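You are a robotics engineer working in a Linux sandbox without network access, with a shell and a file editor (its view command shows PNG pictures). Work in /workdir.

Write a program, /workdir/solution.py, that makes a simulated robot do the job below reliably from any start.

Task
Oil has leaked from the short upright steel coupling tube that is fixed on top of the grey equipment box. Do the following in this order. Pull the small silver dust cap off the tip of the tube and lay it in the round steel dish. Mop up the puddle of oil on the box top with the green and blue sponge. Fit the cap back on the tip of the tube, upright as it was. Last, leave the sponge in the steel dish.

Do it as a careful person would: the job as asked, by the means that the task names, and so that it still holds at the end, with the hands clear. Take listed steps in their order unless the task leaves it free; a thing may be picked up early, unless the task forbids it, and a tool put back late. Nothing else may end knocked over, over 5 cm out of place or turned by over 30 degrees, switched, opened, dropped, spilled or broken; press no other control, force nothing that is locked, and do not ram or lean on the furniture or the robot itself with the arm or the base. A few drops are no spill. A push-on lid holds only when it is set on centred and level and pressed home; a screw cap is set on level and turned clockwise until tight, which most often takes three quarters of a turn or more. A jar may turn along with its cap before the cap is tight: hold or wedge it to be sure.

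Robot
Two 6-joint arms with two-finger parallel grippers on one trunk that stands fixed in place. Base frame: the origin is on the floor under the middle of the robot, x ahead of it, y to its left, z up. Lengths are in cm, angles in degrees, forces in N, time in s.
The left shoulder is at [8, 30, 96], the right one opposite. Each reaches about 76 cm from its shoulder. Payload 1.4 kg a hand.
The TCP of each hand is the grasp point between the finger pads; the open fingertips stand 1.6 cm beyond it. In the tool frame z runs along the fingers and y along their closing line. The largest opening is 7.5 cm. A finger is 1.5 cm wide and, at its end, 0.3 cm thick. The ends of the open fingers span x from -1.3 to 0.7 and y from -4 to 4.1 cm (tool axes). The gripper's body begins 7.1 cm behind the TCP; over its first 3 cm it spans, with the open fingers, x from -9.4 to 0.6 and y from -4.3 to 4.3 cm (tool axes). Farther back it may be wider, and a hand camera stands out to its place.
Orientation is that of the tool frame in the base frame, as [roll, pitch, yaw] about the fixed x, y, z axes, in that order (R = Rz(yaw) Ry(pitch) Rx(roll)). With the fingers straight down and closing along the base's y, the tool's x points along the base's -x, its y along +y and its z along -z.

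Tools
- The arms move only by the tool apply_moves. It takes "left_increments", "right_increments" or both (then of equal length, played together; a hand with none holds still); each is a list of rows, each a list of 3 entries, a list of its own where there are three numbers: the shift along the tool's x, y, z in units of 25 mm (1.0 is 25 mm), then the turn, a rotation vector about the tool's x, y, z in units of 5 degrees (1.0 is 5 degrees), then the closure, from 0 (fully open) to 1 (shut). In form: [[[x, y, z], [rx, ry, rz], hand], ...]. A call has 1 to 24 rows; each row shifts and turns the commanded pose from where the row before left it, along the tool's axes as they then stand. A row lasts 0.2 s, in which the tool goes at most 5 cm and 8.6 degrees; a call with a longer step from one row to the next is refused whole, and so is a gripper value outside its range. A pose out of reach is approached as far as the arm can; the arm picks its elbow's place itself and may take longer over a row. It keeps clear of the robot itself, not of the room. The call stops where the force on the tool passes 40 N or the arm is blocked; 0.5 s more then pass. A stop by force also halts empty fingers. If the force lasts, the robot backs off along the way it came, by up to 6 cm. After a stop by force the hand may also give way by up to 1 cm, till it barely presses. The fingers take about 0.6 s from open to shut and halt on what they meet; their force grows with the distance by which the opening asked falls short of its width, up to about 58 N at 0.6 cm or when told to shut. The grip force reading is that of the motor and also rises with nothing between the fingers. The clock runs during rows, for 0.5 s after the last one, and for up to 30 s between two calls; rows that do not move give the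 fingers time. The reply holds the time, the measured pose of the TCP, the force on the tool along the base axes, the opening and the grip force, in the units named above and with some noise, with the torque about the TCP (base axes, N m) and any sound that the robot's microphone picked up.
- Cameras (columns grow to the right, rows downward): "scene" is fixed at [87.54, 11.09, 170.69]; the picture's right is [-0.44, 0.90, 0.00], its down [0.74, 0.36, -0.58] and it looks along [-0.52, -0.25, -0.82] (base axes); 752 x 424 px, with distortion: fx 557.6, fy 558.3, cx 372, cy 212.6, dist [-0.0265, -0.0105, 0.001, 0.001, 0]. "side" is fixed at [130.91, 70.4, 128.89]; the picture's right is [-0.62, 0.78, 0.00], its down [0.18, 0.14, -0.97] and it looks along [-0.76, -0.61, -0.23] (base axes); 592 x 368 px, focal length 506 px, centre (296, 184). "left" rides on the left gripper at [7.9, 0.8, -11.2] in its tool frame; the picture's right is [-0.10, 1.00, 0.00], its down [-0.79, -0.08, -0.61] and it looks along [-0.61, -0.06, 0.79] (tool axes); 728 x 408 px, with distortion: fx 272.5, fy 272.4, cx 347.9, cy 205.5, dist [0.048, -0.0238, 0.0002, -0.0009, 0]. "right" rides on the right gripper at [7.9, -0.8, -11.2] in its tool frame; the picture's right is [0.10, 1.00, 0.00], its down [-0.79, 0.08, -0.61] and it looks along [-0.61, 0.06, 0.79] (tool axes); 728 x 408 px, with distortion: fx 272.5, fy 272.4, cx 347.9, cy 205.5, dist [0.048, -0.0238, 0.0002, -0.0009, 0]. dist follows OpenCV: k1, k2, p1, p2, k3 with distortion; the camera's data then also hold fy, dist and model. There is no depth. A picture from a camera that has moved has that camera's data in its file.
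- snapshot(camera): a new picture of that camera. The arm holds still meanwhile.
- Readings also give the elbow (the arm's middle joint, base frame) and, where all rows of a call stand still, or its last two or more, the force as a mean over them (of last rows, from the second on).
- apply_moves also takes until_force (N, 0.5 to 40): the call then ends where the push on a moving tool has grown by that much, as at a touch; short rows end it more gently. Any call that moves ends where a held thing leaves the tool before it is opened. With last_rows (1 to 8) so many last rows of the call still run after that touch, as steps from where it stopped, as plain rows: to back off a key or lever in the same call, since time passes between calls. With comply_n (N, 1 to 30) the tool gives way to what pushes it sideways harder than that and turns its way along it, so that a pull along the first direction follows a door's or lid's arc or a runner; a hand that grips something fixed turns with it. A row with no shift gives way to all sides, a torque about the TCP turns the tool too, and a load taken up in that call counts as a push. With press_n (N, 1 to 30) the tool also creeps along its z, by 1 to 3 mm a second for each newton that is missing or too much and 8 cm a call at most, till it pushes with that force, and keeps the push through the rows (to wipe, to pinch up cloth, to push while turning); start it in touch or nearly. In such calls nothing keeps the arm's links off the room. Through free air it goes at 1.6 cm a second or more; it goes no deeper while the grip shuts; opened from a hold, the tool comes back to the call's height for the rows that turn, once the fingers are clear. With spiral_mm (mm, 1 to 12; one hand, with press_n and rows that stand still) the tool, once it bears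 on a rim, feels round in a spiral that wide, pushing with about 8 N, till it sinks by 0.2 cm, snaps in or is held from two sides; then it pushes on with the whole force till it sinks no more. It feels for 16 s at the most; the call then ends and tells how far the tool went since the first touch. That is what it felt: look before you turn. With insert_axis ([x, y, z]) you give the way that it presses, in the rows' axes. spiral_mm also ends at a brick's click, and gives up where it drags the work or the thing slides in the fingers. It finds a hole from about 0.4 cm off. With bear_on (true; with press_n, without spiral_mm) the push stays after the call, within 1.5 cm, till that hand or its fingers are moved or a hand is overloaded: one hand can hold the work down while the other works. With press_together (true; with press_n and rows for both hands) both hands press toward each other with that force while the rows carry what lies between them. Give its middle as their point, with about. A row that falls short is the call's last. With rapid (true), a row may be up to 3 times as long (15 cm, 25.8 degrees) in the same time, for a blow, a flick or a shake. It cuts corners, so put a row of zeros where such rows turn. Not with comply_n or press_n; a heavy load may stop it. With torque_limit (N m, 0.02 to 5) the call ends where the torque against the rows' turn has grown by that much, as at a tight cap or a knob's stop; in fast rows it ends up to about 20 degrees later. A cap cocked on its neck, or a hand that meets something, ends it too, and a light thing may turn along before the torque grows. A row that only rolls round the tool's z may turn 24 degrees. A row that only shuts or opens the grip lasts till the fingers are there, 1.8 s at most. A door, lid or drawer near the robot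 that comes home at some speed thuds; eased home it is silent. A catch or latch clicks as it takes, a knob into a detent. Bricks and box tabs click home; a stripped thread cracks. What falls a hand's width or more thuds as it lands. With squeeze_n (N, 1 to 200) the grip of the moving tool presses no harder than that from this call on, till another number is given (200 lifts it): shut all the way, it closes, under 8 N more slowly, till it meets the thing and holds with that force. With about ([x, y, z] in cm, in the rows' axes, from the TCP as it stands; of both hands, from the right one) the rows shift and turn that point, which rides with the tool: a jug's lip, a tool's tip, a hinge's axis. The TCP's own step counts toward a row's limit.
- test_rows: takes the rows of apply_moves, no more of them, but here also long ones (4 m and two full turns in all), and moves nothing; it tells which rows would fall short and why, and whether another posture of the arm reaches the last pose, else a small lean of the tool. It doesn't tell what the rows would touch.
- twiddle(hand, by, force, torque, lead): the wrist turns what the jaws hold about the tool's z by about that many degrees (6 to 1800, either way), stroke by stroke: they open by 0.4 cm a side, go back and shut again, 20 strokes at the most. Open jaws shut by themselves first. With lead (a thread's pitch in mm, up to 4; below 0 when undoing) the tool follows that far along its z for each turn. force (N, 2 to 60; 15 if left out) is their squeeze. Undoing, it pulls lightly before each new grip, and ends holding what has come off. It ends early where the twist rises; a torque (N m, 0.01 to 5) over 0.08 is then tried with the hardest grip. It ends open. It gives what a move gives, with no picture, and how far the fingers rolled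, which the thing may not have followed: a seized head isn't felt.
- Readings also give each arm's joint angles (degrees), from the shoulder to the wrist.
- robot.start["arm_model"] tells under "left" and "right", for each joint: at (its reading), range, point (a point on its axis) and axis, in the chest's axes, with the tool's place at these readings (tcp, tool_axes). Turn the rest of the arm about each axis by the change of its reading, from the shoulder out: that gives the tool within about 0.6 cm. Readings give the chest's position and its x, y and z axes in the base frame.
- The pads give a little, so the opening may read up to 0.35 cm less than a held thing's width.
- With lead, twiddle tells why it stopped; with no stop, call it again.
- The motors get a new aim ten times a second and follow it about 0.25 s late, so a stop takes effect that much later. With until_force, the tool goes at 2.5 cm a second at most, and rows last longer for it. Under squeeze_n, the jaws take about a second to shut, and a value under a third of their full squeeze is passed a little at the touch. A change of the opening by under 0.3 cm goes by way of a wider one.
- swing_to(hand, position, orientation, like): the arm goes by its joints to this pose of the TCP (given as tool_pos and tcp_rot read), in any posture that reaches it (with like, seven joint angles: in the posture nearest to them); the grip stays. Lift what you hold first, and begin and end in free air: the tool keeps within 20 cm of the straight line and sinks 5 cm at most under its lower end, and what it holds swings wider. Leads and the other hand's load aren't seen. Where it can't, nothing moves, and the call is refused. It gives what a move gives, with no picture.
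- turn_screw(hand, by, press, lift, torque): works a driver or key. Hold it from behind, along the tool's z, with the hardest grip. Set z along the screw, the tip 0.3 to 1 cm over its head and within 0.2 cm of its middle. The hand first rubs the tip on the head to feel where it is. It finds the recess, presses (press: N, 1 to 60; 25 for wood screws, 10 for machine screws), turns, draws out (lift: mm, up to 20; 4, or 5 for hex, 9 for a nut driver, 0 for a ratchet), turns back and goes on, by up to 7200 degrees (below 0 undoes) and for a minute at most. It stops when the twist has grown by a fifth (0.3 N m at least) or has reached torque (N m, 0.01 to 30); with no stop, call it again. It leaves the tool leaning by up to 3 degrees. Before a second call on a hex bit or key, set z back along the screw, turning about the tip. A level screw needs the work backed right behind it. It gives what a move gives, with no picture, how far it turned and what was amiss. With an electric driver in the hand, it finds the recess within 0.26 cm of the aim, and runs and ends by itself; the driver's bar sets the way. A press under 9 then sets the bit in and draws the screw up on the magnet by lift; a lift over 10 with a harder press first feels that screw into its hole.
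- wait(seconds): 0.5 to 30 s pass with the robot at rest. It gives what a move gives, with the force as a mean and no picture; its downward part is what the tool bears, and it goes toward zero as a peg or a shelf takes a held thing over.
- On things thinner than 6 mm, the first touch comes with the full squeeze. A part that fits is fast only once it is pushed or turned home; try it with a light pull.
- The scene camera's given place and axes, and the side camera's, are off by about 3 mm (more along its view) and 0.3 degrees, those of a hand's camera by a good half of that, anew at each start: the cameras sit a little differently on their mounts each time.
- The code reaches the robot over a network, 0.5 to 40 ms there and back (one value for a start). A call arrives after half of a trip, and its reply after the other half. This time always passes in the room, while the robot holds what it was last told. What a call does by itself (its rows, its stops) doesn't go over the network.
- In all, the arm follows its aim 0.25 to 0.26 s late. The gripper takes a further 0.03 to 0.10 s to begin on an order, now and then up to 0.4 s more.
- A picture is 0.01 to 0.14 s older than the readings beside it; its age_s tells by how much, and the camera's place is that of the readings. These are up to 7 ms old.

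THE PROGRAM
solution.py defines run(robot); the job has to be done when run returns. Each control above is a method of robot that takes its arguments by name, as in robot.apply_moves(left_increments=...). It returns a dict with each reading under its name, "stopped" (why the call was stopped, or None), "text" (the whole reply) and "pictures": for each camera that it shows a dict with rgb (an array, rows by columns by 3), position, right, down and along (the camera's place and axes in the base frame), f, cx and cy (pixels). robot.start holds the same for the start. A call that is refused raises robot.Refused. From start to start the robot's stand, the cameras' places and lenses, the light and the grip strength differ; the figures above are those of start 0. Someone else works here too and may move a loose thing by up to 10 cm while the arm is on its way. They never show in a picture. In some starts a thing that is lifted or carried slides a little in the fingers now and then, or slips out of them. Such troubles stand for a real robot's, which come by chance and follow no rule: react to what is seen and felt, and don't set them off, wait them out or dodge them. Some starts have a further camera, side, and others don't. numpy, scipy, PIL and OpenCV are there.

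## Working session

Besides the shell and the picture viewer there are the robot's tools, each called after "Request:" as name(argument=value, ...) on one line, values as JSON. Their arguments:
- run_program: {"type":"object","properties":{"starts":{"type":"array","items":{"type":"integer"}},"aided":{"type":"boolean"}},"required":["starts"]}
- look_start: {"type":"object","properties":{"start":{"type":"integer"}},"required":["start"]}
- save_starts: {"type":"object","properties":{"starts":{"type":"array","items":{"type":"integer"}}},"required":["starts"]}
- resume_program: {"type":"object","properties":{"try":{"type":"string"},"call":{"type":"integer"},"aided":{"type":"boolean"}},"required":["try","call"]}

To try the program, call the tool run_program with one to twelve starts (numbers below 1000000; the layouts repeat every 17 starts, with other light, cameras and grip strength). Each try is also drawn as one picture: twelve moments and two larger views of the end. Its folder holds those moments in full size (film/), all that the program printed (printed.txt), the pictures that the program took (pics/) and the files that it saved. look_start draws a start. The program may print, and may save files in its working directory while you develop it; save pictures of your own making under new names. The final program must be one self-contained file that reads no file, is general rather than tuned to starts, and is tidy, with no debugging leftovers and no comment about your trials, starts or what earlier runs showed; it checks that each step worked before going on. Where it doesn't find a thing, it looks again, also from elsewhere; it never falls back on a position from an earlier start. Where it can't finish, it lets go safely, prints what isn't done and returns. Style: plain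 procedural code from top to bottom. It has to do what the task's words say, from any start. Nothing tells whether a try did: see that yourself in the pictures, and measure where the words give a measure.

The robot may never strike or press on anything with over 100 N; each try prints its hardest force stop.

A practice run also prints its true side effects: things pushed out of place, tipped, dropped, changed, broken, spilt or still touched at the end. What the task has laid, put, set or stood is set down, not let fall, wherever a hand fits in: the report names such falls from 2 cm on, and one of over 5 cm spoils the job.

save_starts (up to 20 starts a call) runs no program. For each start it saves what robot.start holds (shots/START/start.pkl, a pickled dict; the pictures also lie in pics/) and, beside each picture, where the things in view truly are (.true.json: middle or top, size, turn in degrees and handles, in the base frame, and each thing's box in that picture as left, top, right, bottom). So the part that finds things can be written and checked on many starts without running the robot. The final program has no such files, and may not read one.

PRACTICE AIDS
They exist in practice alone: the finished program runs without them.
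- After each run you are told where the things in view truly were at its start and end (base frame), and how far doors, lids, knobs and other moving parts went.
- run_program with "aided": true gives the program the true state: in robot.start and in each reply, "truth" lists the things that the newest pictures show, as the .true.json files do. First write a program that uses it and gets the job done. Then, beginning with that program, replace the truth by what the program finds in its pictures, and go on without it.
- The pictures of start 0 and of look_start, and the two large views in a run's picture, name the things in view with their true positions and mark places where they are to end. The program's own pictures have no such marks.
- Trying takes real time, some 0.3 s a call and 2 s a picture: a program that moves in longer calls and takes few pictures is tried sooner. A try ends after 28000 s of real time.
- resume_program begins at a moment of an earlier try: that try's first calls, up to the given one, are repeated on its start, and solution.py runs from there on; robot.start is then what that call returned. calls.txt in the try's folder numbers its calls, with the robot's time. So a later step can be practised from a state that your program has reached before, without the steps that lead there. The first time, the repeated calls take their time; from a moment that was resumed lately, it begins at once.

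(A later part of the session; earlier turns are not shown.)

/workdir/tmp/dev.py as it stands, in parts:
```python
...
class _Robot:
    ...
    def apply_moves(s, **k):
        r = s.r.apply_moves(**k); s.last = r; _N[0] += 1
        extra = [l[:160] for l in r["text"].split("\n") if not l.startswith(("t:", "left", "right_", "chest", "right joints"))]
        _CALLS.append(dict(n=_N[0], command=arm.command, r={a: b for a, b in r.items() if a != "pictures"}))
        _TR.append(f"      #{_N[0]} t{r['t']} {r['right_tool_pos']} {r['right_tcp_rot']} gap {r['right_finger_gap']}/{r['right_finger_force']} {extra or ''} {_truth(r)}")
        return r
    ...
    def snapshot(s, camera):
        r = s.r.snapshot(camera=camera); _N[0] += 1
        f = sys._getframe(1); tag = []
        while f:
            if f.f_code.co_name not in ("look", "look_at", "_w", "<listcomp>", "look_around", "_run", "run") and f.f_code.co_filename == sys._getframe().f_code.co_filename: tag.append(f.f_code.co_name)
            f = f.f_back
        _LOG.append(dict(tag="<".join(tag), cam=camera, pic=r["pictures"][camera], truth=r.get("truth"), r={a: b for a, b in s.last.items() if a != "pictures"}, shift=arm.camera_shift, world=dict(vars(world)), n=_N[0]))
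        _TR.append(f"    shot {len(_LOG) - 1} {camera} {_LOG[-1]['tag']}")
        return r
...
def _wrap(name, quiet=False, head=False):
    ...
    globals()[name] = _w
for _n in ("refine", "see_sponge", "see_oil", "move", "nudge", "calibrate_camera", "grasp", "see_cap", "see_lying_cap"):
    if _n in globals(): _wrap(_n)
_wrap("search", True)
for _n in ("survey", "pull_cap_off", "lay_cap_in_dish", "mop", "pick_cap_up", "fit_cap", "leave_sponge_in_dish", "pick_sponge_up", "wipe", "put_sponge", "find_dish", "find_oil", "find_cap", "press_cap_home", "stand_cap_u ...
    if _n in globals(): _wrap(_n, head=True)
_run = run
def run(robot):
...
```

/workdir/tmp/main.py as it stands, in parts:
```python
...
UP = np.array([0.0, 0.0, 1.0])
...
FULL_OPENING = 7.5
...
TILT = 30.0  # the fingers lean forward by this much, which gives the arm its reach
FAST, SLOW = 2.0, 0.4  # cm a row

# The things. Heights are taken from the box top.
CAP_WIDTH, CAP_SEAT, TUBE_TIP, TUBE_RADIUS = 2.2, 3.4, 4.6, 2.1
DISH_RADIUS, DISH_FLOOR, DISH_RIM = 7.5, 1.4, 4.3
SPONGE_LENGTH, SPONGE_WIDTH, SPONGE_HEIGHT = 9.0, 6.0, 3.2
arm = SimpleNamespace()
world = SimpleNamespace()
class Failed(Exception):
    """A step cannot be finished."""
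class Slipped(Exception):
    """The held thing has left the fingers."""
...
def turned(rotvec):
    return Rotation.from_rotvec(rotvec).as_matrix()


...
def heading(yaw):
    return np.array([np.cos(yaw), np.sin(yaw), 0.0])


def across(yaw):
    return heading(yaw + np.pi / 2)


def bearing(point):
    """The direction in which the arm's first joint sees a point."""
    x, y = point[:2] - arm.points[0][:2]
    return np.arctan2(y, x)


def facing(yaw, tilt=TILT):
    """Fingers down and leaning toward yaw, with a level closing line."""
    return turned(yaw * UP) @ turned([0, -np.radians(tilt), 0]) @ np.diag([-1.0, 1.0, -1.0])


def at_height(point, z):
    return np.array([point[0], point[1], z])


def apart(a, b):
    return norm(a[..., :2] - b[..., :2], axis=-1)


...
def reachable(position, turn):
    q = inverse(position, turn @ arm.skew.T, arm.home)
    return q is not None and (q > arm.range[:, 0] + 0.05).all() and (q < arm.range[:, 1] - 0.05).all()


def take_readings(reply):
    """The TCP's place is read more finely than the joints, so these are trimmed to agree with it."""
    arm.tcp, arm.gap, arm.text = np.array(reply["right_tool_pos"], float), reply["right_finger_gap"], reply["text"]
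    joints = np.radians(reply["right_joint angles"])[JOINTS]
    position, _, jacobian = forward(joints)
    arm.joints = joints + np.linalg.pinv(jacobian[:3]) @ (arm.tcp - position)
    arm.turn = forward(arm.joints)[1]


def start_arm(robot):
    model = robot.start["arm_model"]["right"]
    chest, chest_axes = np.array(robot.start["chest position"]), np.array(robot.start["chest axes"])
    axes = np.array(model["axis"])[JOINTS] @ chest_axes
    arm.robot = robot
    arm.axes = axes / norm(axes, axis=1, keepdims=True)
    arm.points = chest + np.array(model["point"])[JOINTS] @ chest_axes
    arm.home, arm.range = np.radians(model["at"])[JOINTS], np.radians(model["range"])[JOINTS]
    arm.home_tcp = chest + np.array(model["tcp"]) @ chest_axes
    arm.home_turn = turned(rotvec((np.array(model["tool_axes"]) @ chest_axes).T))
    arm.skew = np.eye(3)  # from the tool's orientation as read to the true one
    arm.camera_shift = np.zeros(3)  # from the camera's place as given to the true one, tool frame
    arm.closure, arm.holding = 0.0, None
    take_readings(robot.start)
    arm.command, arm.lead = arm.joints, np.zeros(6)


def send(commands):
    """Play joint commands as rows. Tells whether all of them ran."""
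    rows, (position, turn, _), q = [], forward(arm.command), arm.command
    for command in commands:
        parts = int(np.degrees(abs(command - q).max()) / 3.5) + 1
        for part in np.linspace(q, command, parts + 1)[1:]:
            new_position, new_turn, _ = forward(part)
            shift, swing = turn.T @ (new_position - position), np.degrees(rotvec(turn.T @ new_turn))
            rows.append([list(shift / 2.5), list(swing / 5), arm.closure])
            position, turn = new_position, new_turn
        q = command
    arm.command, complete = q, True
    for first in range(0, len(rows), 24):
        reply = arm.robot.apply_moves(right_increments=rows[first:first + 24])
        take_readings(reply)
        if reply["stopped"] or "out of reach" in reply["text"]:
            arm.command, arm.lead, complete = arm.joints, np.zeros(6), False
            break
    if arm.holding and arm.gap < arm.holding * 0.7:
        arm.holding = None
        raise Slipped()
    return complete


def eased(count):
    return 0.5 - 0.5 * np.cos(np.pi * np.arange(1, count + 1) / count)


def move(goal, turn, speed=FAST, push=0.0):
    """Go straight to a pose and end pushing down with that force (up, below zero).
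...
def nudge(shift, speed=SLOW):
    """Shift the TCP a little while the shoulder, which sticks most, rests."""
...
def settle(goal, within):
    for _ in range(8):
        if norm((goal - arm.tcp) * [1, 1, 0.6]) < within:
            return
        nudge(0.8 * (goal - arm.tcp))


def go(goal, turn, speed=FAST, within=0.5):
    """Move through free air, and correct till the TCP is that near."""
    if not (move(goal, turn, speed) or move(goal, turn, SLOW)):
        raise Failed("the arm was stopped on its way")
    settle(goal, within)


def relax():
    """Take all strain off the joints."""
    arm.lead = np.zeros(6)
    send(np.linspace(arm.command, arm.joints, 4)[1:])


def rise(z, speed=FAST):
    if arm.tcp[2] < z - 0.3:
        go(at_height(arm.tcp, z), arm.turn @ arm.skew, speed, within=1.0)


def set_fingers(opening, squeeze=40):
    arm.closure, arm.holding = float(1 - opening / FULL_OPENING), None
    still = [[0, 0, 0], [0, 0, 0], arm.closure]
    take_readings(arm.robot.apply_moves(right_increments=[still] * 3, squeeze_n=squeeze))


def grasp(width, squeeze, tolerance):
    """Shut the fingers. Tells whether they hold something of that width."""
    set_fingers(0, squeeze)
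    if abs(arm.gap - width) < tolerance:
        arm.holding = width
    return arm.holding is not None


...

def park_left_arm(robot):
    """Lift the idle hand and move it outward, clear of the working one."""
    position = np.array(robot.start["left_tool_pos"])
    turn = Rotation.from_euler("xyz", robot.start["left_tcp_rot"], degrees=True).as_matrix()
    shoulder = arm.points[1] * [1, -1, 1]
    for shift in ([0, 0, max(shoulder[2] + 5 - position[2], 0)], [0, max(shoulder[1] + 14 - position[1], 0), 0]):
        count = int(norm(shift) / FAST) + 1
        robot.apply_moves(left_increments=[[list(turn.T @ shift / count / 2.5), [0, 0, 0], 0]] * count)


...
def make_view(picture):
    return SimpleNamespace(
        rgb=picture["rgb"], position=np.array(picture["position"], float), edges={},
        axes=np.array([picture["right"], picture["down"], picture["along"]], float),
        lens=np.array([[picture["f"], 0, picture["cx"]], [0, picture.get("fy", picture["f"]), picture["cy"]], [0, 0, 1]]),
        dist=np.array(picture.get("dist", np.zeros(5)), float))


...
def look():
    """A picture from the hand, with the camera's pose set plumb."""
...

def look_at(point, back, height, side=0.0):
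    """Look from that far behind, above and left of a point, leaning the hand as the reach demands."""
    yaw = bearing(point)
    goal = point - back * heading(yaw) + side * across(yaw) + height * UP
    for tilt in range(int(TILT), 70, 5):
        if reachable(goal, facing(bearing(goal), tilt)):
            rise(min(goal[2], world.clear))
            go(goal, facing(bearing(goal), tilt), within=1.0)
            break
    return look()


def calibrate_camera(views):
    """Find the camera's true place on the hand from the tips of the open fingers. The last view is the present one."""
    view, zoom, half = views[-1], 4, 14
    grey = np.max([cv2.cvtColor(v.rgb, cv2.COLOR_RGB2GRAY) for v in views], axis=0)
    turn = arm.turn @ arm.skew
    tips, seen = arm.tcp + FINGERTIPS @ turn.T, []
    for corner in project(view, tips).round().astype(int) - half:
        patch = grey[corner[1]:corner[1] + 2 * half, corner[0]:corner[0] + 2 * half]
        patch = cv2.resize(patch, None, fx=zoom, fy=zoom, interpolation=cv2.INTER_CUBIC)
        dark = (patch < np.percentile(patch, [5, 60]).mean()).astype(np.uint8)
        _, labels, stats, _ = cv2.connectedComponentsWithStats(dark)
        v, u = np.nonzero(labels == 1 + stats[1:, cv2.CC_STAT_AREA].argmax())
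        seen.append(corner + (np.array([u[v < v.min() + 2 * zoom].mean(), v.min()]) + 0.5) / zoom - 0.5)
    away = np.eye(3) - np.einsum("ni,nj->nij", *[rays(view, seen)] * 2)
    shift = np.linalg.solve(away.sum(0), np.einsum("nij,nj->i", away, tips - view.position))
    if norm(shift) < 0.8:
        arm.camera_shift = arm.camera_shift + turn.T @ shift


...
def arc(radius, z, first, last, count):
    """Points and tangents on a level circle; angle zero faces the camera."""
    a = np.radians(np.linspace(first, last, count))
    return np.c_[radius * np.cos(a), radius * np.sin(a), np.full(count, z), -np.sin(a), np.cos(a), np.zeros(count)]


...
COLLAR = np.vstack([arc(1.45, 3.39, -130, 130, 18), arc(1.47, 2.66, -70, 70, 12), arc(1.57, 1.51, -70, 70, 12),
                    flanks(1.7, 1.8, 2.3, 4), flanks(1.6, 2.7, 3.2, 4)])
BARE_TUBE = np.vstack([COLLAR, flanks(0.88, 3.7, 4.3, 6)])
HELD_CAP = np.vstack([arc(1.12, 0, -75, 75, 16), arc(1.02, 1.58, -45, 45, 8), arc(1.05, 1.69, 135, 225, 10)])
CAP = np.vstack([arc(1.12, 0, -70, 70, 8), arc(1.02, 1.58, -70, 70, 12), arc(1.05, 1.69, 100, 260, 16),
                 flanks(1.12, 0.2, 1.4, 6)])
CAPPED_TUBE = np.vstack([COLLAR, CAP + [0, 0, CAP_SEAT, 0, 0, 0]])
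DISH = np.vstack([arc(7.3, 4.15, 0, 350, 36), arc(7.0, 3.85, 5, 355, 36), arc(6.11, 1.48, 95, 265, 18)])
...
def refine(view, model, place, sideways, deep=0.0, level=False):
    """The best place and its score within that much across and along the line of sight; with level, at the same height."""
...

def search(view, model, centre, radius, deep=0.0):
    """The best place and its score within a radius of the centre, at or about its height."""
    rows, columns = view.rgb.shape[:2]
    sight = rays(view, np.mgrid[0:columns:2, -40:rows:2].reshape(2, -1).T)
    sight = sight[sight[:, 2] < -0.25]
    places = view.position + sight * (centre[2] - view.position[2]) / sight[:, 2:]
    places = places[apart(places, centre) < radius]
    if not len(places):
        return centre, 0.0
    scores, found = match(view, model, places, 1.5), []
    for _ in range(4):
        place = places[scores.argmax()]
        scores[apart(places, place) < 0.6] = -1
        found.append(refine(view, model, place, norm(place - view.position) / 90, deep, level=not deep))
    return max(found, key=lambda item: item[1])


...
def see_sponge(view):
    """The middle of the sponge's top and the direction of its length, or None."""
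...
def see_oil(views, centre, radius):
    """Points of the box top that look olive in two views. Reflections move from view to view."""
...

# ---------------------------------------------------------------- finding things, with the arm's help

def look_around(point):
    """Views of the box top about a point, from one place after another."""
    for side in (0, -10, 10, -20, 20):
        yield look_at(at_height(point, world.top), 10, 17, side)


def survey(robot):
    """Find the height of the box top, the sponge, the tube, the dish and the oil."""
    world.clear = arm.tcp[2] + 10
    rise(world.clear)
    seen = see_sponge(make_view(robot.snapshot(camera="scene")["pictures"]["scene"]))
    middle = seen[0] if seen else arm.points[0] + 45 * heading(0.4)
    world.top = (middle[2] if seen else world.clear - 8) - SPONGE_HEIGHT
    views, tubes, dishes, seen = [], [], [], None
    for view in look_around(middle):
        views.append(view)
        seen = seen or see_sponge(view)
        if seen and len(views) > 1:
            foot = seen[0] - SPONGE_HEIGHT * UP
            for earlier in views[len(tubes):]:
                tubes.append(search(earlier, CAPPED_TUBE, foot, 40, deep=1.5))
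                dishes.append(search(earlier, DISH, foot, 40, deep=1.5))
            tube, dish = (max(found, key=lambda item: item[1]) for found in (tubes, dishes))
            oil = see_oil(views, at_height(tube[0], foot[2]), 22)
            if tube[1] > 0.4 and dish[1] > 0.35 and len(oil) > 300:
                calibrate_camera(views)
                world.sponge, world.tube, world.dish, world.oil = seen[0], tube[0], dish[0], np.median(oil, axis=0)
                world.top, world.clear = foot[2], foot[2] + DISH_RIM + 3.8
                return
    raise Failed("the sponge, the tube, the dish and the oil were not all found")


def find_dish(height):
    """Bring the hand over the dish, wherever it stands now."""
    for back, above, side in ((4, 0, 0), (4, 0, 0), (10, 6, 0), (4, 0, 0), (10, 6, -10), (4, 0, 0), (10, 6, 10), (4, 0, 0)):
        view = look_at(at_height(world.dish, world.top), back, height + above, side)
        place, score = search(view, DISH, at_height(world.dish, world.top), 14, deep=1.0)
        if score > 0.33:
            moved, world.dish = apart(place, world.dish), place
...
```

```bash
cd /workdir && cp tmp/main.py tmp/main_v1.py && python - <<'E'
s=open('tmp/main.py').read()
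def rep(a,b):
    global s
    assert s.count(a)==1,(s.count(a),a)
    s=s.replace(a,b)
rep('''def take_readings(reply):
    """The TCP's place is read more finely than the joints, so these are trimmed to agree with it."""
    arm.tcp, arm.gap, arm.text = np.array(reply["right_tool_pos"], float), reply["right_finger_gap"], reply["text"]
''','''def within_reach(position, turn):
    """That orientation, leant forward as much further as the reach to the position demands, or None."""
    for extra in np.radians(np.arange(0, 41, 2)):
        if reachable(position, turn @ turned([0, -extra, 0])):
            return turn @ turned([0, -extra, 0])
    return None


def hand_turn():
    return arm.turn @ arm.skew


def take_readings(reply):
    """The TCP's place is read more finely than the joints, so these are trimmed to agree with it."""
    arm.tcp, arm.gap = np.array(reply["right_tool_pos"], float), reply["right_finger_gap"]
    for sound in ("pop", "snap"):
        if sound in str(reply.get("heard")):
            arm.heard = sound
''')
rep('''    arm.closure, arm.holding = 0.0, None
    take_readings''','''    arm.closure, arm.holding, arm.heard = 0.0, None, None
    take_readings''')
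rep('''def send(commands):''','''def play(rows, **options):
    """Run rows. Tells whether they ran to their end; if not, the command starts anew where the arm stands."""
    reply = arm.robot.apply_moves(right_increments=rows, **options)
    take_readings(reply)
    complete = not reply["stopped"] and "out of reach" not in reply["text"]
    if not complete:
        arm.command, arm.lead = arm.joints, np.zeros(6)
    if arm.holding and arm.gap < 0.7 * arm.holding:
        arm.holding = None
        raise Slipped()
    return complete


def send(commands):''')
a=s.index('    arm.command, complete = q, True'); b=s.index('def eased')
s=s[:a]+'''    arm.command = q
    return all(play(rows[first:first + 24]) for first in range(0, len(rows), 24))


'''+s[b:]
rep('''    """Move through free air, and correct till the TCP is that near."""
''','''    """Move through free air, and correct till the TCP is that near."""
    turn = within_reach(goal, turn)
    if turn is None:
        raise Failed("a place is out of reach")
''')
rep('''go(at_height(arm.tcp, z), arm.turn @ arm.skew, speed, within=1.0)''','''go(at_height(arm.tcp, z), hand_turn(), speed, within=1.0)''')
rep('''    still = [[0, 0, 0], [0, 0, 0], arm.closure]
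    take_readings(arm.robot.apply_moves(right_increments=[still] * 3, squeeze_n=squeeze))
''','''    play([[[0, 0, 0], [0, 0, 0], arm.closure]] * 3, squeeze_n=squeeze)
''')
a=s.index('def grasp('); b=s.index('def park_left_arm')
s=s[:a]+'''def grasp(point, width, tolerance, squeeze):
    """Shut the fingers on a thing and note how its point lies in the hand. Tells whether they hold that width."""
    set_fingers(0, squeeze)
    if abs(arm.gap - width) > tolerance:
        return False
    arm.holding, arm.held = arm.gap, in_hand(point)
    arm.tilt = np.degrees(np.arccos(-hand_turn()[2, 2]))
    return True


def in_hand(point):
    return hand_turn().T @ (point - arm.tcp)


def held_point():
    return arm.tcp + hand_turn() @ arm.held


def carry(point, yaw, speed=FAST, within=0.5):
    """Bring the held thing's point there, upright as it was gripped."""
    turn = facing(yaw, arm.tilt)
    go(point - turn @ arm.held, turn, speed, within)


def set_down(point, yaw, opening):
    """Lower the held thing till it rests on something at about that point, let it go and rise."""
    carry(point + 1.2 * UP, yaw, 2 * SLOW, within=0.4)
    aim = held_point()[2]
    for depth in (0.4, 0.9, 1.4, 1.9, 2.4):
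        nudge((point[2] - depth - aim) * UP)
        aim = point[2] - depth
        if held_point()[2] > aim + 0.6:
            relax()
            set_fingers(opening)
            rise(world.clear, 2 * SLOW)
            return
    raise Failed("there is nothing to set the thing on")


'''+s[b:]
a=s.index('def look_at('); b=s.index('def calibrate_camera')
s=s[:a]+'''def look_at(point, back, height, side=0.0):
    """Look from that far behind, above and left of a point; where that is out of reach, from where the hand is."""
    yaw = bearing(point)
    goal = point - back * heading(yaw) + side * across(yaw) + height * UP
    if within_reach(goal, facing(bearing(goal))) is not None:
        rise(min(goal[2], world.clear))
        go(goal, facing(bearing(goal)), within=1.0)
    return look()


'''+s[b:]
rep('''    turn = arm.turn @ arm.skew
    tips''','''    turn = hand_turn()
    tips''')
rep('''HELD_CAP = np.vstack([arc(1.12, 0, -75, 75, 16), arc(1.02, 1.58, -45, 45, 8), arc(1.05, 1.69, 135, 225, 10)])''',
    '''HELD_CAP = np.vstack([arc(1.06, 0, -75, 75, 16), arc(0.99, 1.52, -45, 45, 8), arc(0.99, 1.69, 135, 225, 10)])''')
rep('''def search(view,''','''def track(view, model, place, sideways):
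    """Follow a thing to its place in this view. Its size tells its distance only roughly, and counts half."""
    near, _ = refine(view, model, place, sideways)
    sized, score = refine(view, model, near, 0.15, 0.8)
    return (near + sized) / 2, score


def search(view,''')
a=s.index('# ---------------------------------------------------------------- finding things, with')
s=s[:a]+'''# ---------------------------------------------------------------- finding things, with the arm's help

def look_around(point):
    """Views of the box top about a point, from one place after another."""
    for side in (0, -10, 10, -20, 20):
        yield look_at(at_height(point, world.top), 10, 17, side)


def survey():
    """Find the height of the box top, the sponge, the tube, the dish and the oil."""
    world.clear = arm.tcp[2] + 10
    rise(world.clear)
    seen = see_sponge(make_view(arm.robot.snapshot(camera="scene")["pictures"]["scene"]))
    middle = seen[0] if seen else arm.points[0] + 45 * heading(0.4)
    world.top = (middle[2] if seen else world.clear - 8) - SPONGE_HEIGHT
    views, tubes, dishes, seen = [], [], [], None
    for view in look_around(middle):
        views.append(view)
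        seen = seen or see_sponge(view)
        if seen and len(views) > 1:
            foot = seen[0] - SPONGE_HEIGHT * UP
            for earlier in views[len(tubes):]:
                tubes.append(search(earlier, CAPPED_TUBE, foot, 40, deep=1.5))
                dishes.append(search(earlier, DISH, foot, 40, deep=1.5))
            tube, dish = (max(found, key=lambda item: item[1]) for found in (tubes, dishes))
            oil = see_oil(views, at_height(tube[0], foot[2]), 22)
            if tube[1] > 0.4 and dish[1] > 0.35 and len(oil) > 300:
                calibrate_camera(views)
                world.sponge, world.rest, world.tube, world.dish = seen[0], seen, tube[0], dish[0]
                world.puddle, world.oil, world.capped = np.median(oil, axis=0), None, True
                world.top, world.clear = foot[2], foot[2] + DISH_RIM + 3.8
                return
    raise Failed("the sponge, the tube, the dish and the oil were not all found")


def find_tube():
    """Bring the hand over the tube and see whether the cap is on it."""
    for back, height, side in ((4, 12, 0), (2, 10, 3), (2, 10, -3), (7, 13, 0)):
        view = look_at(world.tube, back, height, side)
        place, score = search(view, COLLAR, world.tube, 2.5, deep=0.7)
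        if score > 0.4:
            world.tube = place
            world.capped = refine(view, CAPPED_TUBE, place, 0.2)[1] > refine(view, BARE_TUBE, place, 0.2)[1] - 0.08
            return
    raise Failed("the tube was not found")


def find_dish(height):
    """Bring the hand over the dish, wherever it stands now."""
    for side in (0, -10, 10, None):
        for _ in range(2):
            view = look_at(at_height(world.dish, world.top), 4, height)
            place, score = search(view, DISH, at_height(world.dish, world.top), 14, deep=1.0)
            if score < 0.3:
                break
            moved, world.dish = apart(place, world.dish), place
            if moved < 2:
                return view
        if side is not None:
            centre = at_height(world.dish, world.top)
            place, score = search(look_at(centre, 10, height + 6, side), DISH, centre, 14, deep=1.0)
            if score > 0.33:
                world.dish = place
    raise Failed("the dish was not found")


def find_sponge():
    seen = see_sponge(look_at(at_height(world.sponge, world.top), 6, 12))
    views = look_around(world.sponge)
    while not seen:
        view = next(views, None)
        if view is None:
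            raise Failed("the sponge was not found")
        seen = see_sponge(view)
    world.sponge = seen[0]
    return seen


def find_oil():
    centre = at_height(world.puddle, world.top)
    return see_oil([look_at(centre, back, 11, side) for back, side in ((3, 6), (8, 0), (3, -6))], centre, 10)


def find_cap():
    """The foot of the loose cap."""
    for _ in range(3):
        view = find_dish(11)
        floor = world.dish + DISH_FLOOR * UP
        cap, score = search(view, CAP, floor, 5.5)
        go(grip_point(cap) + 7 * UP, facing(bearing(cap)))
        cap, score = search(look(), CAP, floor, 5.5)
        if score > 0.4:
            return cap
    raise Failed("the cap was not found")


# ---------------------------------------------------------------- the cap

def grip_point(foot):
    """Where the TCP stands to hold a cap: the fingertips end a little above its foot."""
    return foot - 0.6 * heading(bearing(foot)) + 2.05 * UP


def grip_cap_on_tube():
    set_fingers(CAP_OPENING)
    for _ in range(3):
        for above in (2.5, 0):
            go(grip_point(world.tube + CAP_SEAT * UP) + above * UP, facing(bearing(world.tube)), 2 * SLOW, within=0.15)
            world.tube, score = refine(look(), CAPPED_TUBE, world.tube, 0.6, 0.5)
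            if score < 0.3:
                break
        else:
            settle(grip_point(world.tube + CAP_SEAT * UP), 0.12)
            if grasp(world.tube + CAP_SEAT * UP, CAP_WIDTH, 0.3, FIRM):
                world.tube = refine(look(), COLLAR, world.tube, 0.5)[0]
                world.top, arm.held = world.tube[2], in_hand(world.tube + CAP_SEAT * UP)
                return
            set_fingers(CAP_OPENING)
        find_tube()
    raise Failed("the cap was not gripped on the tube")


def pull_cap_off():
    grip_cap_on_tube()
    seat, turn = arm.tcp, hand_turn()
    for pull in (3, 6, 9, 12, 16, 20, 25):
        move(seat + 0.5 * UP, turn, SLOW, push=-pull)
        if arm.tcp[2] > seat[2] + 1.5:
            world.capped = False
            go(at_height(seat, world.clear), turn, 2 * SLOW)
            arm.held = in_hand(track(look(), HELD_CAP, held_point(), 0.7)[0])
            return
    relax()
    raise Failed("the cap does not come off")


def pick_cap_up():
    set_fingers(CAP_OPENING)
    for _ in range(5):
        cap = find_cap()
        for above, radius, needed in ((3, 0.8, 0.3), (0, 0.5, 0.25)):
            go(grip_point(cap) + above * UP, facing(bearing(cap)), 2 * SLOW, within=0.2)
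            cap, score = search(look(), CAP, cap, radius)
            if score < needed:
                break
        else:
            settle(grip_point(cap), 0.15)
            if grasp(cap, CAP_WIDTH, 0.3, FIRM):
                rise(world.clear, 2 * SLOW)
                return
            set_fingers(CAP_OPENING)
    raise Failed("the cap was not gripped")


def set_down_in_dish(height, opening):
    """Set the held thing in the middle of the dish. Its noted point lies that high above its foot."""
    for _ in range(4):
        dish = world.dish
        carry(at_height(dish, world.top + DISH_RIM + 1.5 + height), bearing(dish))
        place, score = search(look(), DISH, at_height(dish, world.top), 14, deep=1.0)
        if score < 0.28:
            find_dish(world.clear + 2 - world.top)
            continue
        world.dish = place
        if apart(place, dish) < 1.5:
            set_down(place + (DISH_FLOOR + height) * UP, bearing(place), opening)
            return
    raise Failed("the dish was not reached")


def set_cap_on_tube():
    """Lower the held cap over the tube's tip. Tells whether it went on.

    A cap that lands short is pushed ahead into place as the wrist gives way, so the aim lies short.
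    """
    yaw = bearing(world.tube)
    carry(at_height(world.tube, world.top + TUBE_TIP + 1.7), yaw)
    for attempt, short in enumerate((0.25, 0.3, 0.5, 0.1, 0.7)):
        follow = refine if attempt else track
        for count in range(5):
            view = look()
            world.tube = follow(view, BARE_TUBE, world.tube, 0.7)[0]
            arm.held = in_hand(follow(view, HELD_CAP, held_point(), 0.6)[0])
            miss = world.tube + (TUBE_TIP + 0.5) * UP - short * heading(yaw) - held_point()
            if count and abs(miss @ across(yaw)) < 0.07 and abs(miss @ heading(yaw)) < 0.12 and abs(miss[2]) < 0.3:
                break
            settle(arm.tcp + miss, 0.08)
        nudge((world.tube[2] + CAP_SEAT - 0.2 - held_point()[2]) * UP, SLOW / 2)
        view = look()
        tube, cap = refine(view, COLLAR, world.tube, 0.7)[0], refine(view, HELD_CAP, held_point(), 0.6)[0]
        if cap[2] < tube[2] + CAP_SEAT + 0.65:
            world.capped = True
            return True
        # The cap rests on the tip, which tells its true distance from the camera.
        arm.held = in_hand(view.position + (cap - view.position) * (tube[2] + TUBE_TIP - view.position[2])
                           / (cap[2] - view.position[2]))
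        nudge(2 * UP)
    rise(world.clear)
    return False


def press_cap_home():
    """Press the held cap down till it snaps, let it go and see that it is on."""
    seat, turn = arm.tcp, hand_turn()
    for push in (3, 6, 9, 12, 15, 18):
        if arm.heard != "snap":
            move(seat - 0.1 * UP, turn, SLOW, push=push)
    move(seat, turn, SLOW)
    relax()
    set_fingers(CAP_OPENING)
    rise(world.clear, 2 * SLOW)
    find_tube()
    return world.capped and arm.heard == "snap"


def lay_cap_in_dish():
    for _ in range(3):
        find_tube()
        if world.capped:
            pull_cap_off()
        else:
            pick_cap_up()
        set_down_in_dish(0, CAP_OPENING)
        if search(look(), CAP, world.dish + DISH_FLOOR * UP, 5.5)[1] > 0.3:
            return
    raise Failed("the cap does not stay in the dish")


def fit_cap_back():
    for _ in range(6):
        if world.capped:
            grip_cap_on_tube()
        else:
            pick_cap_up()
            if arm.tilt > TILT + 7 or not set_cap_on_tube():
                set_down_in_dish(0, CAP_OPENING)
                continue
        if press_cap_home():
            return
    if not world.capped:
        raise Failed("the cap does not go on the tube")
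    print("Not sure: the cap is on the tube, but it was not heard to snap home.")


# ---------------------------------------------------------------- the sponge

def pick_sponge_up():
    """Grip the sponge across its width."""
    for _ in range(5):
        set_fingers(FULL_OPENING)
        top, yaw = find_sponge()
        for above in (4.0, 2.3):
            go(top - 0.4 * heading(yaw) + above * UP, facing(yaw), within=0.2)
            seen = see_sponge(look())
            if not seen or apart(seen[0], top) > 1.5:
                break
            top, yaw = seen
        else:
            goal = top - 0.4 * heading(yaw) - 0.6 * UP
            settle(goal + 2.9 * UP, 0.15)
            nudge(goal - arm.tcp)
            if norm(arm.tcp - goal) < 0.7 and grasp(top, SPONGE_WIDTH - 1, 1.3, GENTLE):
                return
            set_fingers(FULL_OPENING)
        rise(world.clear)
    raise Failed("the sponge was not gripped")


def clear_of_things(middle, yaw):
    """The nearest place for the sponge's middle that keeps it off the tube and the dish."""
    frame = np.array([heading(yaw), across(yaw)])
    half = np.array([SPONGE_LENGTH, SPONGE_WIDTH + 1]) / 2
    for thing, radius in ((world.tube, TUBE_RADIUS), (world.dish, DISH_RADIUS)):
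        offset = frame @ (thing - middle)
        while norm(offset - np.clip(offset, -half, half)) < radius + 1.2:
            middle = middle - 0.1 * (offset / norm(offset)) @ frame
            offset = frame @ (thing - middle)
    return middle


def skim_sponge(top, yaw):
    """Carry the sponge to just above a place on the box top: low if the way is free, or else over the things."""
    way = np.linspace(at_height(held_point(), top[2]), top, 12)[1:-1]
    free = all(apart(clear_of_things(point, yaw), point) < 0.6 for point in way)
    height = top[2] + (1.5 if free else TUBE_TIP + 1.5)
    rise(arm.tcp[2] + height - held_point()[2], 2 * SLOW)
    carry(at_height(top, height), yaw)
    if not free:
        carry(top + 1.5 * UP, yaw, 2 * SLOW)


def wipe(oil):
    """Rub the held sponge over these points, lane by lane."""
    centre = at_height(oil.mean(0), world.top + SPONGE_HEIGHT)
    yaw = bearing(centre)
    turn = facing(yaw, arm.tilt)
    along, side = (oil - centre) @ heading(yaw), (oil - centre) @ across(yaw)
    path = []
    for number, lane in enumerate(np.linspace(side.max(), side.min(), int(np.ptp(side) / 2.2) + 2)):
        for end in (along.min() - 1, along.max() + 1)[::(-1) ** number]:
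            path.append(clear_of_things(centre + end * heading(yaw) + 0.85 * lane * across(yaw), yaw))
    skim_sponge(path[0], yaw)
    move(path[0] - turn @ arm.held, turn, SLOW)
    for point in path:
        if not move(point - turn @ arm.held, turn, 2 * SLOW, push=3):
            break
    relax()


def rest_sponge():
    """Put the held sponge back where it lay at first."""
    top, yaw = world.rest
    world.sponge = clear_of_things(at_height(top, world.top + SPONGE_HEIGHT), yaw)
    skim_sponge(world.sponge, yaw)
    set_down(world.sponge, yaw, FULL_OPENING)


def mop_oil_up():
    if world.oil is None:
        world.oil = find_oil()
    if len(world.oil) < 10:
        raise Failed("the oil was not found")
    for _ in range(4):
        pick_sponge_up()
        wipe(world.oil)
        rest_sponge()
        world.oil = find_oil()
        if len(world.oil) < 10:
            return
    print("Not done: some oil is left.")


def leave_sponge_in_dish():
    for _ in range(3):
        pick_sponge_up()
        rise(arm.tcp[2] + world.top + DISH_RIM + 1.5 + SPONGE_HEIGHT - held_point()[2])
        set_down_in_dish(SPONGE_HEIGHT, FULL_OPENING)
        world.sponge = world.dish
        top, _ = find_sponge()
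        if apart(top, world.dish) < 2.5 and abs(top[2] - world.dish[2] - DISH_FLOOR - SPONGE_HEIGHT) < 1:
            return
    raise Failed("the sponge does not stay in the dish")


# ---------------------------------------------------------------- the job

def persist(step):
    """Do a step, and begin it anew when something slips out of the fingers."""
    for _ in range(5):
        try:
            return step()
        except Slipped:
            print("Something slipped out of the fingers.")
            relax()
            rise(world.clear + 2)
            find_tube()
    raise Failed("things keep slipping")


def let_go():
    """Set down what the hand holds, on the spot if no better place can be reached, and lift the hand clear."""
    try:
        if arm.holding and not (world.capped and apart(arm.tcp, world.tube) < 2):
            if arm.holding > CAP_WIDTH + 1:
                rest_sponge()
            else:
                rise(world.clear)
                set_down_in_dish(0, CAP_OPENING)
    except (Failed, Slipped, arm.robot.Refused):
        pass
    try:
        relax()
        set_fingers(FULL_OPENING)
        rise(world.clear + 4)
    except (Failed, Slipped, arm.robot.Refused):
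        print("The hand could not be lifted clear.")


def run(robot):
    steps = [("find the things", survey), ("lay the cap in the dish", lay_cap_in_dish), ("mop up the oil", mop_oil_up),
             ("fit the cap back on", fit_cap_back), ("leave the sponge in the dish", leave_sponge_in_dish)]
    start_arm(robot)
    world.clear = arm.tcp[2] + 10
    try:
        park_left_arm(robot)
        while steps:
            persist(steps[0][1])
            steps.pop(0)
    except (Failed, Slipped, robot.Refused) as trouble:
        let_go()
        print(f"Stopped, as {trouble}. Not done: {', '.join(name for name, _ in steps)}.")
'''
rep('''    world.clear = arm.tcp[2] + 10
    rise(world.clear)
    seen''','''    rise(world.clear)
    seen''')
rep('''FAST, SLOW = 2.0, 0.4  # cm a row
''','''FAST, SLOW = 2.0, 0.4  # cm a row
FIRM, GENTLE = 40, 5  # squeeze
''')
rep('''CAP_WIDTH, CAP_SEAT, TUBE_TIP, TUBE_RADIUS = 2.2, 3.4, 4.6, 2.1''','''CAP_WIDTH, CAP_OPENING, CAP_SEAT, TUBE_TIP, TUBE_RADIUS = 2.2, 4.5, 3.4, 4.6, 2.1''')
rep('def set_fingers(opening, squeeze=40)','def set_fingers(opening, squeeze=FIRM)')
open('tmp/main.py','w').write(s)

d=open('tmp/dev.py').read()
a=d.index('for _n in ("refine"'); b=d.index('_run = run')
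d=d[:a]+'''for _n in ("refine", "see_sponge", "see_oil", "move", "nudge", "calibrate_camera", "grasp", "see_cap", "see_lying_cap"):
    if _n in globals(): _wrap(_n)
for _n in ("search", "track"): _wrap(_n, True)
for _n in ("survey", "pull_cap_off", "lay_cap_in_dish", "mop_oil_up", "pick_cap_up", "fit_cap_back", "set_cap_on_tube", "leave_sponge_in_dish", "pick_sponge_up", "wipe", "rest_sponge", "find_dish", "find_oil", "find_cap", "find_tube", "press_cap_home", "stand_cap_up", "let_go", "set_down_in_dish", "grip_cap_on_tube"):
    if _n in globals(): _wrap(_n, head=True)
'''+d[b:]
d=d.replace('world=dict(vars(world))','world=dict(vars(world), held=getattr(arm, "held", None))')
d=d.replace('"_run", "run")','"_run", "run", "persist")')
open('tmp/dev.py','w').write(d)
E
python -m pyflakes tmp/main.py 2>/dev/null; cat tmp/main.py tmp/dev.py > solution.py; python -c "import solution"
```

```text
(no output)
```

Request:
run_program(starts=[9,11,16,17,18,19], aided=true)

```text
start 9: the program ran to its end; ended at 239 s after 148 calls; force stops 0; side effects: none; picture: runs/012_start9/film.png
truly, at the start (base frame, cm): coupling dust cap middle [60.0, -26.5, 90.9], turned 0.0 degrees; parts dish top [48.4, 5.0, 88.0], turned 0.0 degrees; sponge middle [47.4, -10.0, 88.2]; round locating nest middle [43.0, 31.0, 90.7], turned 0.0 degrees; pendant power switch middle [36.1, 10.0, 79.5], turned to 90.0 degrees (shut 0.0, open 90.0); pendant stop button middle [36.1, -8.0, 80.3], slid to 0.0 (shut 0.0, open 0.5); antenna middle [60.3, -31.7, 70.0], turned to 0.0 degrees (shut 0.0, open 180.0); sealed kit pack middle [59.3, 30.5, 87.9], turned 0.0 degrees; sealed kit pack middle [59.5, 30.5, 90.6], turned 1.0 degrees; steel parts dish middle [48.4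, 5.0, 88.7], turned 0.0 degrees; cordless control pendant middle [35.8, 1.0, 67.5], turned -90.0 degrees; emergency stop button middle [73.7, -32.7, 74.9], slid to 0.0 (shut 0.0, open 0.6); blue reset button middle [73.8, -30.6, 68.7], slid to -0.0 (shut 0.0, open 0.3)
truly, at the end (base frame, cm): coupling dust cap middle [60.0, -26.5, 90.9], turned 0.0 degrees; parts dish top [48.4, 5.0, 88.0], turned 0.0 degrees; sponge middle [48.7, 5.7, 89.6]; steel parts dish middle [48.4, 5.0, 88.7], turned 0.0 degrees; round locating nest middle [43.0, 31.0, 90.7], turned 0.0 degrees; pendant stop button middle [36.1, -8.0, 80.3], slid to 0.0 (shut 0.0, open 0.5); pendant power switch middle [36.1, 10.0, 79.5], turned to 90.0 degrees (shut 0.0, open 90.0); cordless control pendant middle [35.8, 1.0, 67.5], turned -90.0 degrees; sealed kit pack middle [59.5, 30.5, 90.6], turned 1.0 degrees; sealed kit pack middle [59.3, 30.5, 87.9], turned 0.0 degrees
truly, parts that move: pendant power switch turns from 0 (shut) to 90 (open) degrees: 90 at the start, 90 to 90 on the way, 90 at the end; pendant stop button slides from 0 (shut) to 5 (open) mm: 0 at the start, 0 to 0 on the way, 0 at the end; antenna turns from 0 (shut) to 180 (open) degrees: 0 at the start, 0 to 0 on the way, 0 at the end; emergency stop button slides from 0 (shut) to 6 (open) mm: 0 at the start, 0 to 0 on the way, 0 at the end; blue reset button slides from 0 (shut) to 3 (open) mm: -0 at the start, -0 to -0 on the way, -0 at the end
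calls 148 t 238.6 cpu 7 sounds [(21, 'pop'), (118, 'snap')] stops []

start 11: the program ran to its end; ended at 250 s after 149 calls; force stops 0; side effects: none; picture: runs/012_start11/film.png
truly, at the start (base frame, cm): coupling dust cap middle [55.0, -21.5, 90.9], turned 0.0 degrees; parts dish top [43.4, 10.0, 88.0], turned 0.0 degrees; sponge middle [42.4, -5.0, 88.2]; pendant power switch middle [31.1, 15.0, 79.5], turned to 90.0 degrees (shut 0.0, open 90.0); round locating nest middle [38.0, 36.0, 90.7], turned 0.0 degrees; steel parts dish middle [43.4, 10.0, 88.7], turned 0.0 degrees; antenna middle [55.3, -26.7, 70.0], turned to 0.0 degrees (shut 0.0, open 180.0); sealed kit pack middle [54.3, 35.5, 87.9], turned 0.0 degrees; sealed kit pack middle [54.5, 35.5, 90.6], turned 1.0 degrees; cordless control pendant middle [30.8, 6.0, 67.5], turned -90.0 degrees; pendant stop button middle [31.1, -3.0, 80.3], slid to 0.0 (shut 0.0, open 0.5); emergency stop button middle [68.7, -27.7, 74.9], slid to 0.0 (shut 0.0, open 0.6); blue reset button middle [68.8, -25.6, 68.7], slid to -0.0 (shut 0.0, open 0.3); oblong locating nest middle [71.9, 36.5, 90.7], turned 1.0 degrees
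truly, at the end (base frame, cm): coupling dust cap middle [55.0, -21.5, 90.9], turned 0.0 degrees; parts dish top [43.4, 10.0, 88.0], turned 0.0 degrees; sponge middle [43.7, 10.3, 89.6]; steel parts dish middle [43.4, 10.0, 88.7], turned 0.0 degrees; round locating nest middle [38.0, 36.0, 90.7], turned 0.0 degrees; pendant stop button middle [31.1, -3.0, 80.3], slid to 0.0 (shut 0.0, open 0.5); pendant power switch middle [31.1, 15.0, 79.5], turned to 90.0 degrees (shut 0.0, open 90.0); sealed kit pack middle [54.5, 35.5, 90.6], turned 1.0 degrees; sealed kit pack middle [54.3, 35.5, 87.9], turned 0.0 degrees; cordless control pendant middle [30.8, 6.0, 67.5], turned -90.0 degrees; oblong locating nest middle [71.9, 36.5, 90.7], turned 1.0 degrees
truly, parts that move: pendant power switch turns from 0 (shut) to 90 (open) degrees: 90 at the start, 90 to 90 on the way, 90 at the end; antenna turns from 0 (shut) to 180 (open) degrees: 0 at the start, 0 to 0 on the way, 0 at the end; pendant stop button slides from 0 (shut) to 5 (open) mm: 0 at the start, 0 to 0 on the way, 0 at the end; emergency stop button slides from 0 (shut) to 6 (open) mm: 0 at the start, 0 to 0 on the way, 0 at the end; blue reset button slides from 0 (shut) to 3 (open) mm: -0 at the start, -0 to -0 on the way, -0 at the end
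calls 149 t 250.2 cpu 8 sounds [(22, 'pop'), (121, 'snap')] stops []

start 16: the program ran to its end; ended at 244 s after 147 calls; force stops 0; side effects: none; picture: runs/012_start16/film.png
truly, at the start (base frame, cm): coupling dust cap middle [55.0, -21.5, 90.9], turned 0.0 degrees; parts dish top [43.4, 10.0, 88.0], turned 0.0 degrees; sponge middle [42.4, -5.0, 88.2]; pendant power switch middle [31.1, 15.0, 79.5], turned to 90.0 degrees (shut 0.0, open 90.0); round locating nest middle [38.0, 36.0, 90.7], turned 0.0 degrees; steel parts dish middle [43.4, 10.0, 88.7], turned 0.0 degrees; antenna middle [55.3, -26.7, 70.0], turned to 0.0 degrees (shut 0.0, open 180.0); sealed kit pack middle [54.3, 35.5, 87.9], turned 0.0 degrees; sealed kit pack middle [54.5, 35.5, 90.6], turned 1.0 degrees; cordless control pendant middle [30.8, 6.0, 67.5], turned -90.0 degrees; pendant stop button middle [31.1, -3.0, 80.3], slid to 0.0 (shut 0.0, open 0.5); emergency stop button middle [68.7, -27.7, 74.9], slid to 0.0 (shut 0.0, open 0.6); blue reset button middle [68.8, -25.6, 68.7], slid to -0.0 (shut 0.0, open 0.3); oblong locating nest middle [71.9, 36.5, 90.7], turned 1.0 degrees
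truly, at the end (base frame, cm): coupling dust cap middle [55.0, -21.5, 90.9], turned 3.0 degrees; parts dish top [43.4, 10.0, 88.0], turned 0.0 degrees; sponge middle [43.8, 9.8, 89.6]; steel parts dish middle [43.4, 10.0, 88.7], turned 0.0 degrees; round locating nest middle [38.0, 36.0, 90.7], turned 0.0 degrees; pendant stop button middle [31.1, -3.0, 80.3], slid to 0.0 (shut 0.0, open 0.5); pendant power switch middle [31.1, 15.0, 79.5], turned to 90.0 degrees (shut 0.0, open 90.0); sealed kit pack middle [54.5, 35.5, 90.6], turned 1.0 degrees; sealed kit pack middle [54.3, 35.5, 87.9], turned 0.0 degrees; cordless control pendant middle [30.8, 6.0, 67.5], turned -90.0 degrees; oblong locating nest middle [71.9, 36.5, 90.7], turned 1.0 degrees
truly, parts that move: pendant power switch turns from 0 (shut) to 90 (open) degrees: 90 at the start, 90 to 90 on the way, 90 at the end; antenna turns from 0 (shut) to 180 (open) degrees: 0 at the start, 0 to 0 on the way, 0 at the end; pendant stop button slides from 0 (shut) to 5 (open) mm: 0 at the start, 0 to 0 on the way, 0 at the end; emergency stop button slides from 0 (shut) to 6 (open) mm: 0 at the start, 0 to 0 on the way, 0 at the end; blue reset button slides from 0 (shut) to 3 (open) mm: -0 at the start, -0 to -0 on the way, -0 at the end
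calls 147 t 244.1 cpu 8 sounds [(19, 'pop'), (119, 'snap')] stops []

start 17: the program ran to its end; ended at 236 s after 146 calls; force stops 0; side effects: none; picture: runs/012_start17/film.png
truly, at the start (base frame, cm): coupling dust cap middle [60.0, -26.5, 90.9], turned 0.0 degrees; parts dish top [48.4, 5.0, 88.0], turned 0.0 degrees; sponge middle [47.4, -10.0, 88.2]; round locating nest middle [43.0, 31.0, 90.7], turned 0.0 degrees; pendant power switch middle [36.1, 10.0, 79.5], turned to 90.0 degrees (shut 0.0, open 90.0); pendant stop button middle [36.1, -8.0, 80.3], slid to 0.0 (shut 0.0, open 0.5); antenna middle [60.3, -31.7, 70.0], turned to 0.0 degrees (shut 0.0, open 180.0); sealed kit pack middle [59.3, 30.5, 87.9], turned 0.0 degrees; sealed kit pack middle [59.5, 30.5, 90.6], turned 1.0 degrees; steel parts dish middle [48.4, 5.0, 88.7], turned 0.0 degrees; cordless control pendant middle [35.8, 1.0, 67.5], turned -90.0 degrees; blue reset button middle [73.8, -30.6, 68.7], slid to -0.0 (shut 0.0, open 0.3)
truly, at the end (base frame, cm): coupling dust cap middle [60.0, -26.5, 90.9], turned 1.0 degrees; parts dish top [48.4, 5.0, 88.0], turned 0.0 degrees; sponge middle [48.7, 5.2, 89.6]; steel parts dish middle [48.4, 5.0, 88.7], turned 0.0 degrees; round locating nest middle [43.0, 31.0, 90.7], turned 0.0 degrees; pendant stop button middle [36.1, -8.0, 80.3], slid to 0.0 (shut 0.0, open 0.5); pendant power switch middle [36.1, 10.0, 79.5], turned to 90.0 degrees (shut 0.0, open 90.0); cordless control pendant middle [35.8, 1.0, 67.5], turned -90.0 degrees; sealed kit pack middle [59.5, 30.5, 90.6], turned 1.0 degrees; sealed kit pack middle [59.3, 30.5, 87.9], turned 0.0 degrees
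truly, parts that move: pendant power switch turns from 0 (shut) to 90 (open) degrees: 90 at the start, 90 to 90 on the way, 90 at the end; pendant stop button slides from 0 (shut) to 5 (open) mm: 0 at the start, 0 to 0 on the way, 0 at the end; antenna turns from 0 (shut) to 180 (open) degrees: 0 at the start, 0 to 0 on the way, 0 at the end; blue reset button slides from 0 (shut) to 3 (open) mm: -0 at the start, -0 to -0 on the way, -0 at the end; emergency stop button slides from 0 (shut) to 6 (open) mm: 0 at the start, 0 to 0 on the way, 0 at the end
calls 146 t 235.6 cpu 8 sounds [(22, 'pop'), (117, 'snap')] stops []

start 18: the program ran to its end; ended at 224 s after 134 calls; force stops 0; side effects: none; picture: runs/012_start18/film.png
truly, at the start (base frame, cm): coupling dust cap middle [55.0, -26.5, 90.9], turned 0.0 degrees; parts dish top [43.4, 5.0, 88.0], turned 0.0 degrees; sponge middle [42.4, -10.0, 88.2]; round locating nest middle [38.0, 31.0, 90.7], turned 0.0 degrees; antenna middle [55.3, -31.7, 70.0], turned to 0.0 degrees (shut 0.0, open 180.0); pendant stop button middle [31.1, -8.0, 80.3], slid to 0.0 (shut 0.0, open 0.5); emergency stop button middle [68.7, -32.7, 74.9], slid to 0.0 (shut 0.0, open 0.6); blue reset button middle [68.8, -30.6, 68.7], slid to -0.0 (shut 0.0, open 0.3); steel parts dish middle [43.4, 5.0, 88.7], turned 0.0 degrees; sealed kit pack middle [54.5, 30.5, 90.6], turned 1.0 degrees; sealed kit pack middle [54.3, 30.5, 87.9], turned 0.0 degrees; cordless control pendant middle [30.8, 1.0, 67.5], turned -90.0 degrees; pendant power switch middle [31.1, 10.0, 79.5], turned to 90.0 degrees (shut 0.0, open 90.0)
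truly, at the end (base frame, cm): coupling dust cap middle [55.0, -26.5, 90.9], turned 0.0 degrees; parts dish top [43.4, 5.0, 88.0], turned 0.0 degrees; sponge middle [43.9, 5.4, 89.6]; steel parts dish middle [43.4, 5.0, 88.7], turned 0.0 degrees; pendant stop button middle [31.1, -8.0, 80.3], slid to 0.0 (shut 0.0, open 0.5); pendant power switch middle [31.1, 10.0, 79.5], turned to 90.0 degrees (shut 0.0, open 90.0); round locating nest middle [38.0, 31.0, 90.7], turned 0.0 degrees; cordless control pendant middle [30.8, 1.0, 67.5], turned -90.0 degrees; sealed kit pack middle [54.5, 30.5, 90.6], turned 1.0 degrees; sealed kit pack middle [54.3, 30.5, 87.9], turned 0.0 degrees
truly, parts that move: antenna turns from 0 (shut) to 180 (open) degrees: 0 at the start, 0 to 0 on the way, 0 at the end; pendant stop button slides from 0 (shut) to 5 (open) mm: 0 at the start, 0 to 0 on the way, 0 at the end; emergency stop button slides from 0 (shut) to 6 (open) mm: 0 at the start, 0 to 0 on the way, 0 at the end; blue reset button slides from 0 (shut) to 3 (open) mm: -0 at the start, -0 to -0 on the way, -0 at the end; pendant power switch turns from 0 (shut) to 90 (open) degrees: 90 at the start, 90 to 90 on the way, 90 at the end
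calls 134 t 224.4 cpu 7 sounds [(21, 'pop'), (104, 'snap')] stops []

start 19: the program ran to its end; ended at 234 s after 137 calls; force stops 0; side effects: none; picture: runs/012_start19/film.png
truly, at the start (base frame, cm): coupling dust cap middle [55.0, -21.5, 90.9], turned 0.0 degrees; parts dish top [43.4, 10.0, 88.0], turned 0.0 degrees; sponge middle [42.4, -5.0, 88.2]; pendant power switch middle [31.1, 15.0, 79.5], turned to 90.0 degrees (shut 0.0, open 90.0); round locating nest middle [38.0, 36.0, 90.7], turned 0.0 degrees; steel parts dish middle [43.4, 10.0, 88.7], turned 0.0 degrees; antenna middle [55.3, -26.7, 70.0], turned to 0.0 degrees (shut 0.0, open 180.0); sealed kit pack middle [54.3, 35.5, 87.9], turned 0.0 degrees; sealed kit pack middle [54.5, 35.5, 90.6], turned 1.0 degrees; cordless control pendant middle [30.8, 6.0, 67.5], turned -90.0 degrees; pendant stop button middle [31.1, -3.0, 80.3], slid to 0.0 (shut 0.0, open 0.5); emergency stop button middle [68.7, -27.7, 74.9], slid to 0.0 (shut 0.0, open 0.6); blue reset button middle [68.8, -25.6, 68.7], slid to -0.0 (shut 0.0, open 0.3); oblong locating nest middle [71.9, 36.5, 90.7], turned 1.0 degrees
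truly, at the end (base frame, cm): coupling dust cap middle [55.0, -21.5, 90.9], turned 1.0 degrees; parts dish top [43.4, 10.0, 88.0], turned 0.0 degrees; sponge middle [43.5, 10.3, 89.6]; steel parts dish middle [43.4, 10.0, 88.7], turned 0.0 degrees; round locating nest middle [38.0, 36.0, 90.7], turned 0.0 degrees; pendant stop button middle [31.1, -3.0, 80.3], slid to 0.0 (shut 0.0, open 0.5); pendant power switch middle [31.1, 15.0, 79.5], turned to 90.0 degrees (shut 0.0, open 90.0); sealed kit pack middle [54.5, 35.5, 90.6], turned 1.0 degrees; sealed kit pack middle [54.3, 35.5, 87.9], turned 0.0 degrees; cordless control pendant middle [30.8, 6.0, 67.5], turned -90.0 degrees; oblong locating nest middle [71.9, 36.5, 90.7], turned 1.0 degrees
truly, parts that move: pendant power switch turns from 0 (shut) to 90 (open) degrees: 90 at the start, 90 to 90 on the way, 90 at the end; antenna turns from 0 (shut) to 180 (open) degrees: 0 at the start, 0 to 0 on the way, 0 at the end; pendant stop button slides from 0 (shut) to 5 (open) mm: 0 at the start, 0 to 0 on the way, 0 at the end; emergency stop button slides from 0 (shut) to 6 (open) mm: 0 at the start, 0 to 0 on the way, 0 at the end; blue reset button slides from 0 (shut) to 3 (open) mm: -0 at the start, -0 to -0 on the way, -0 at the end
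calls 137 t 234.1 cpu 7 sounds [(21, 'pop'), (107, 'snap')] stops []
```

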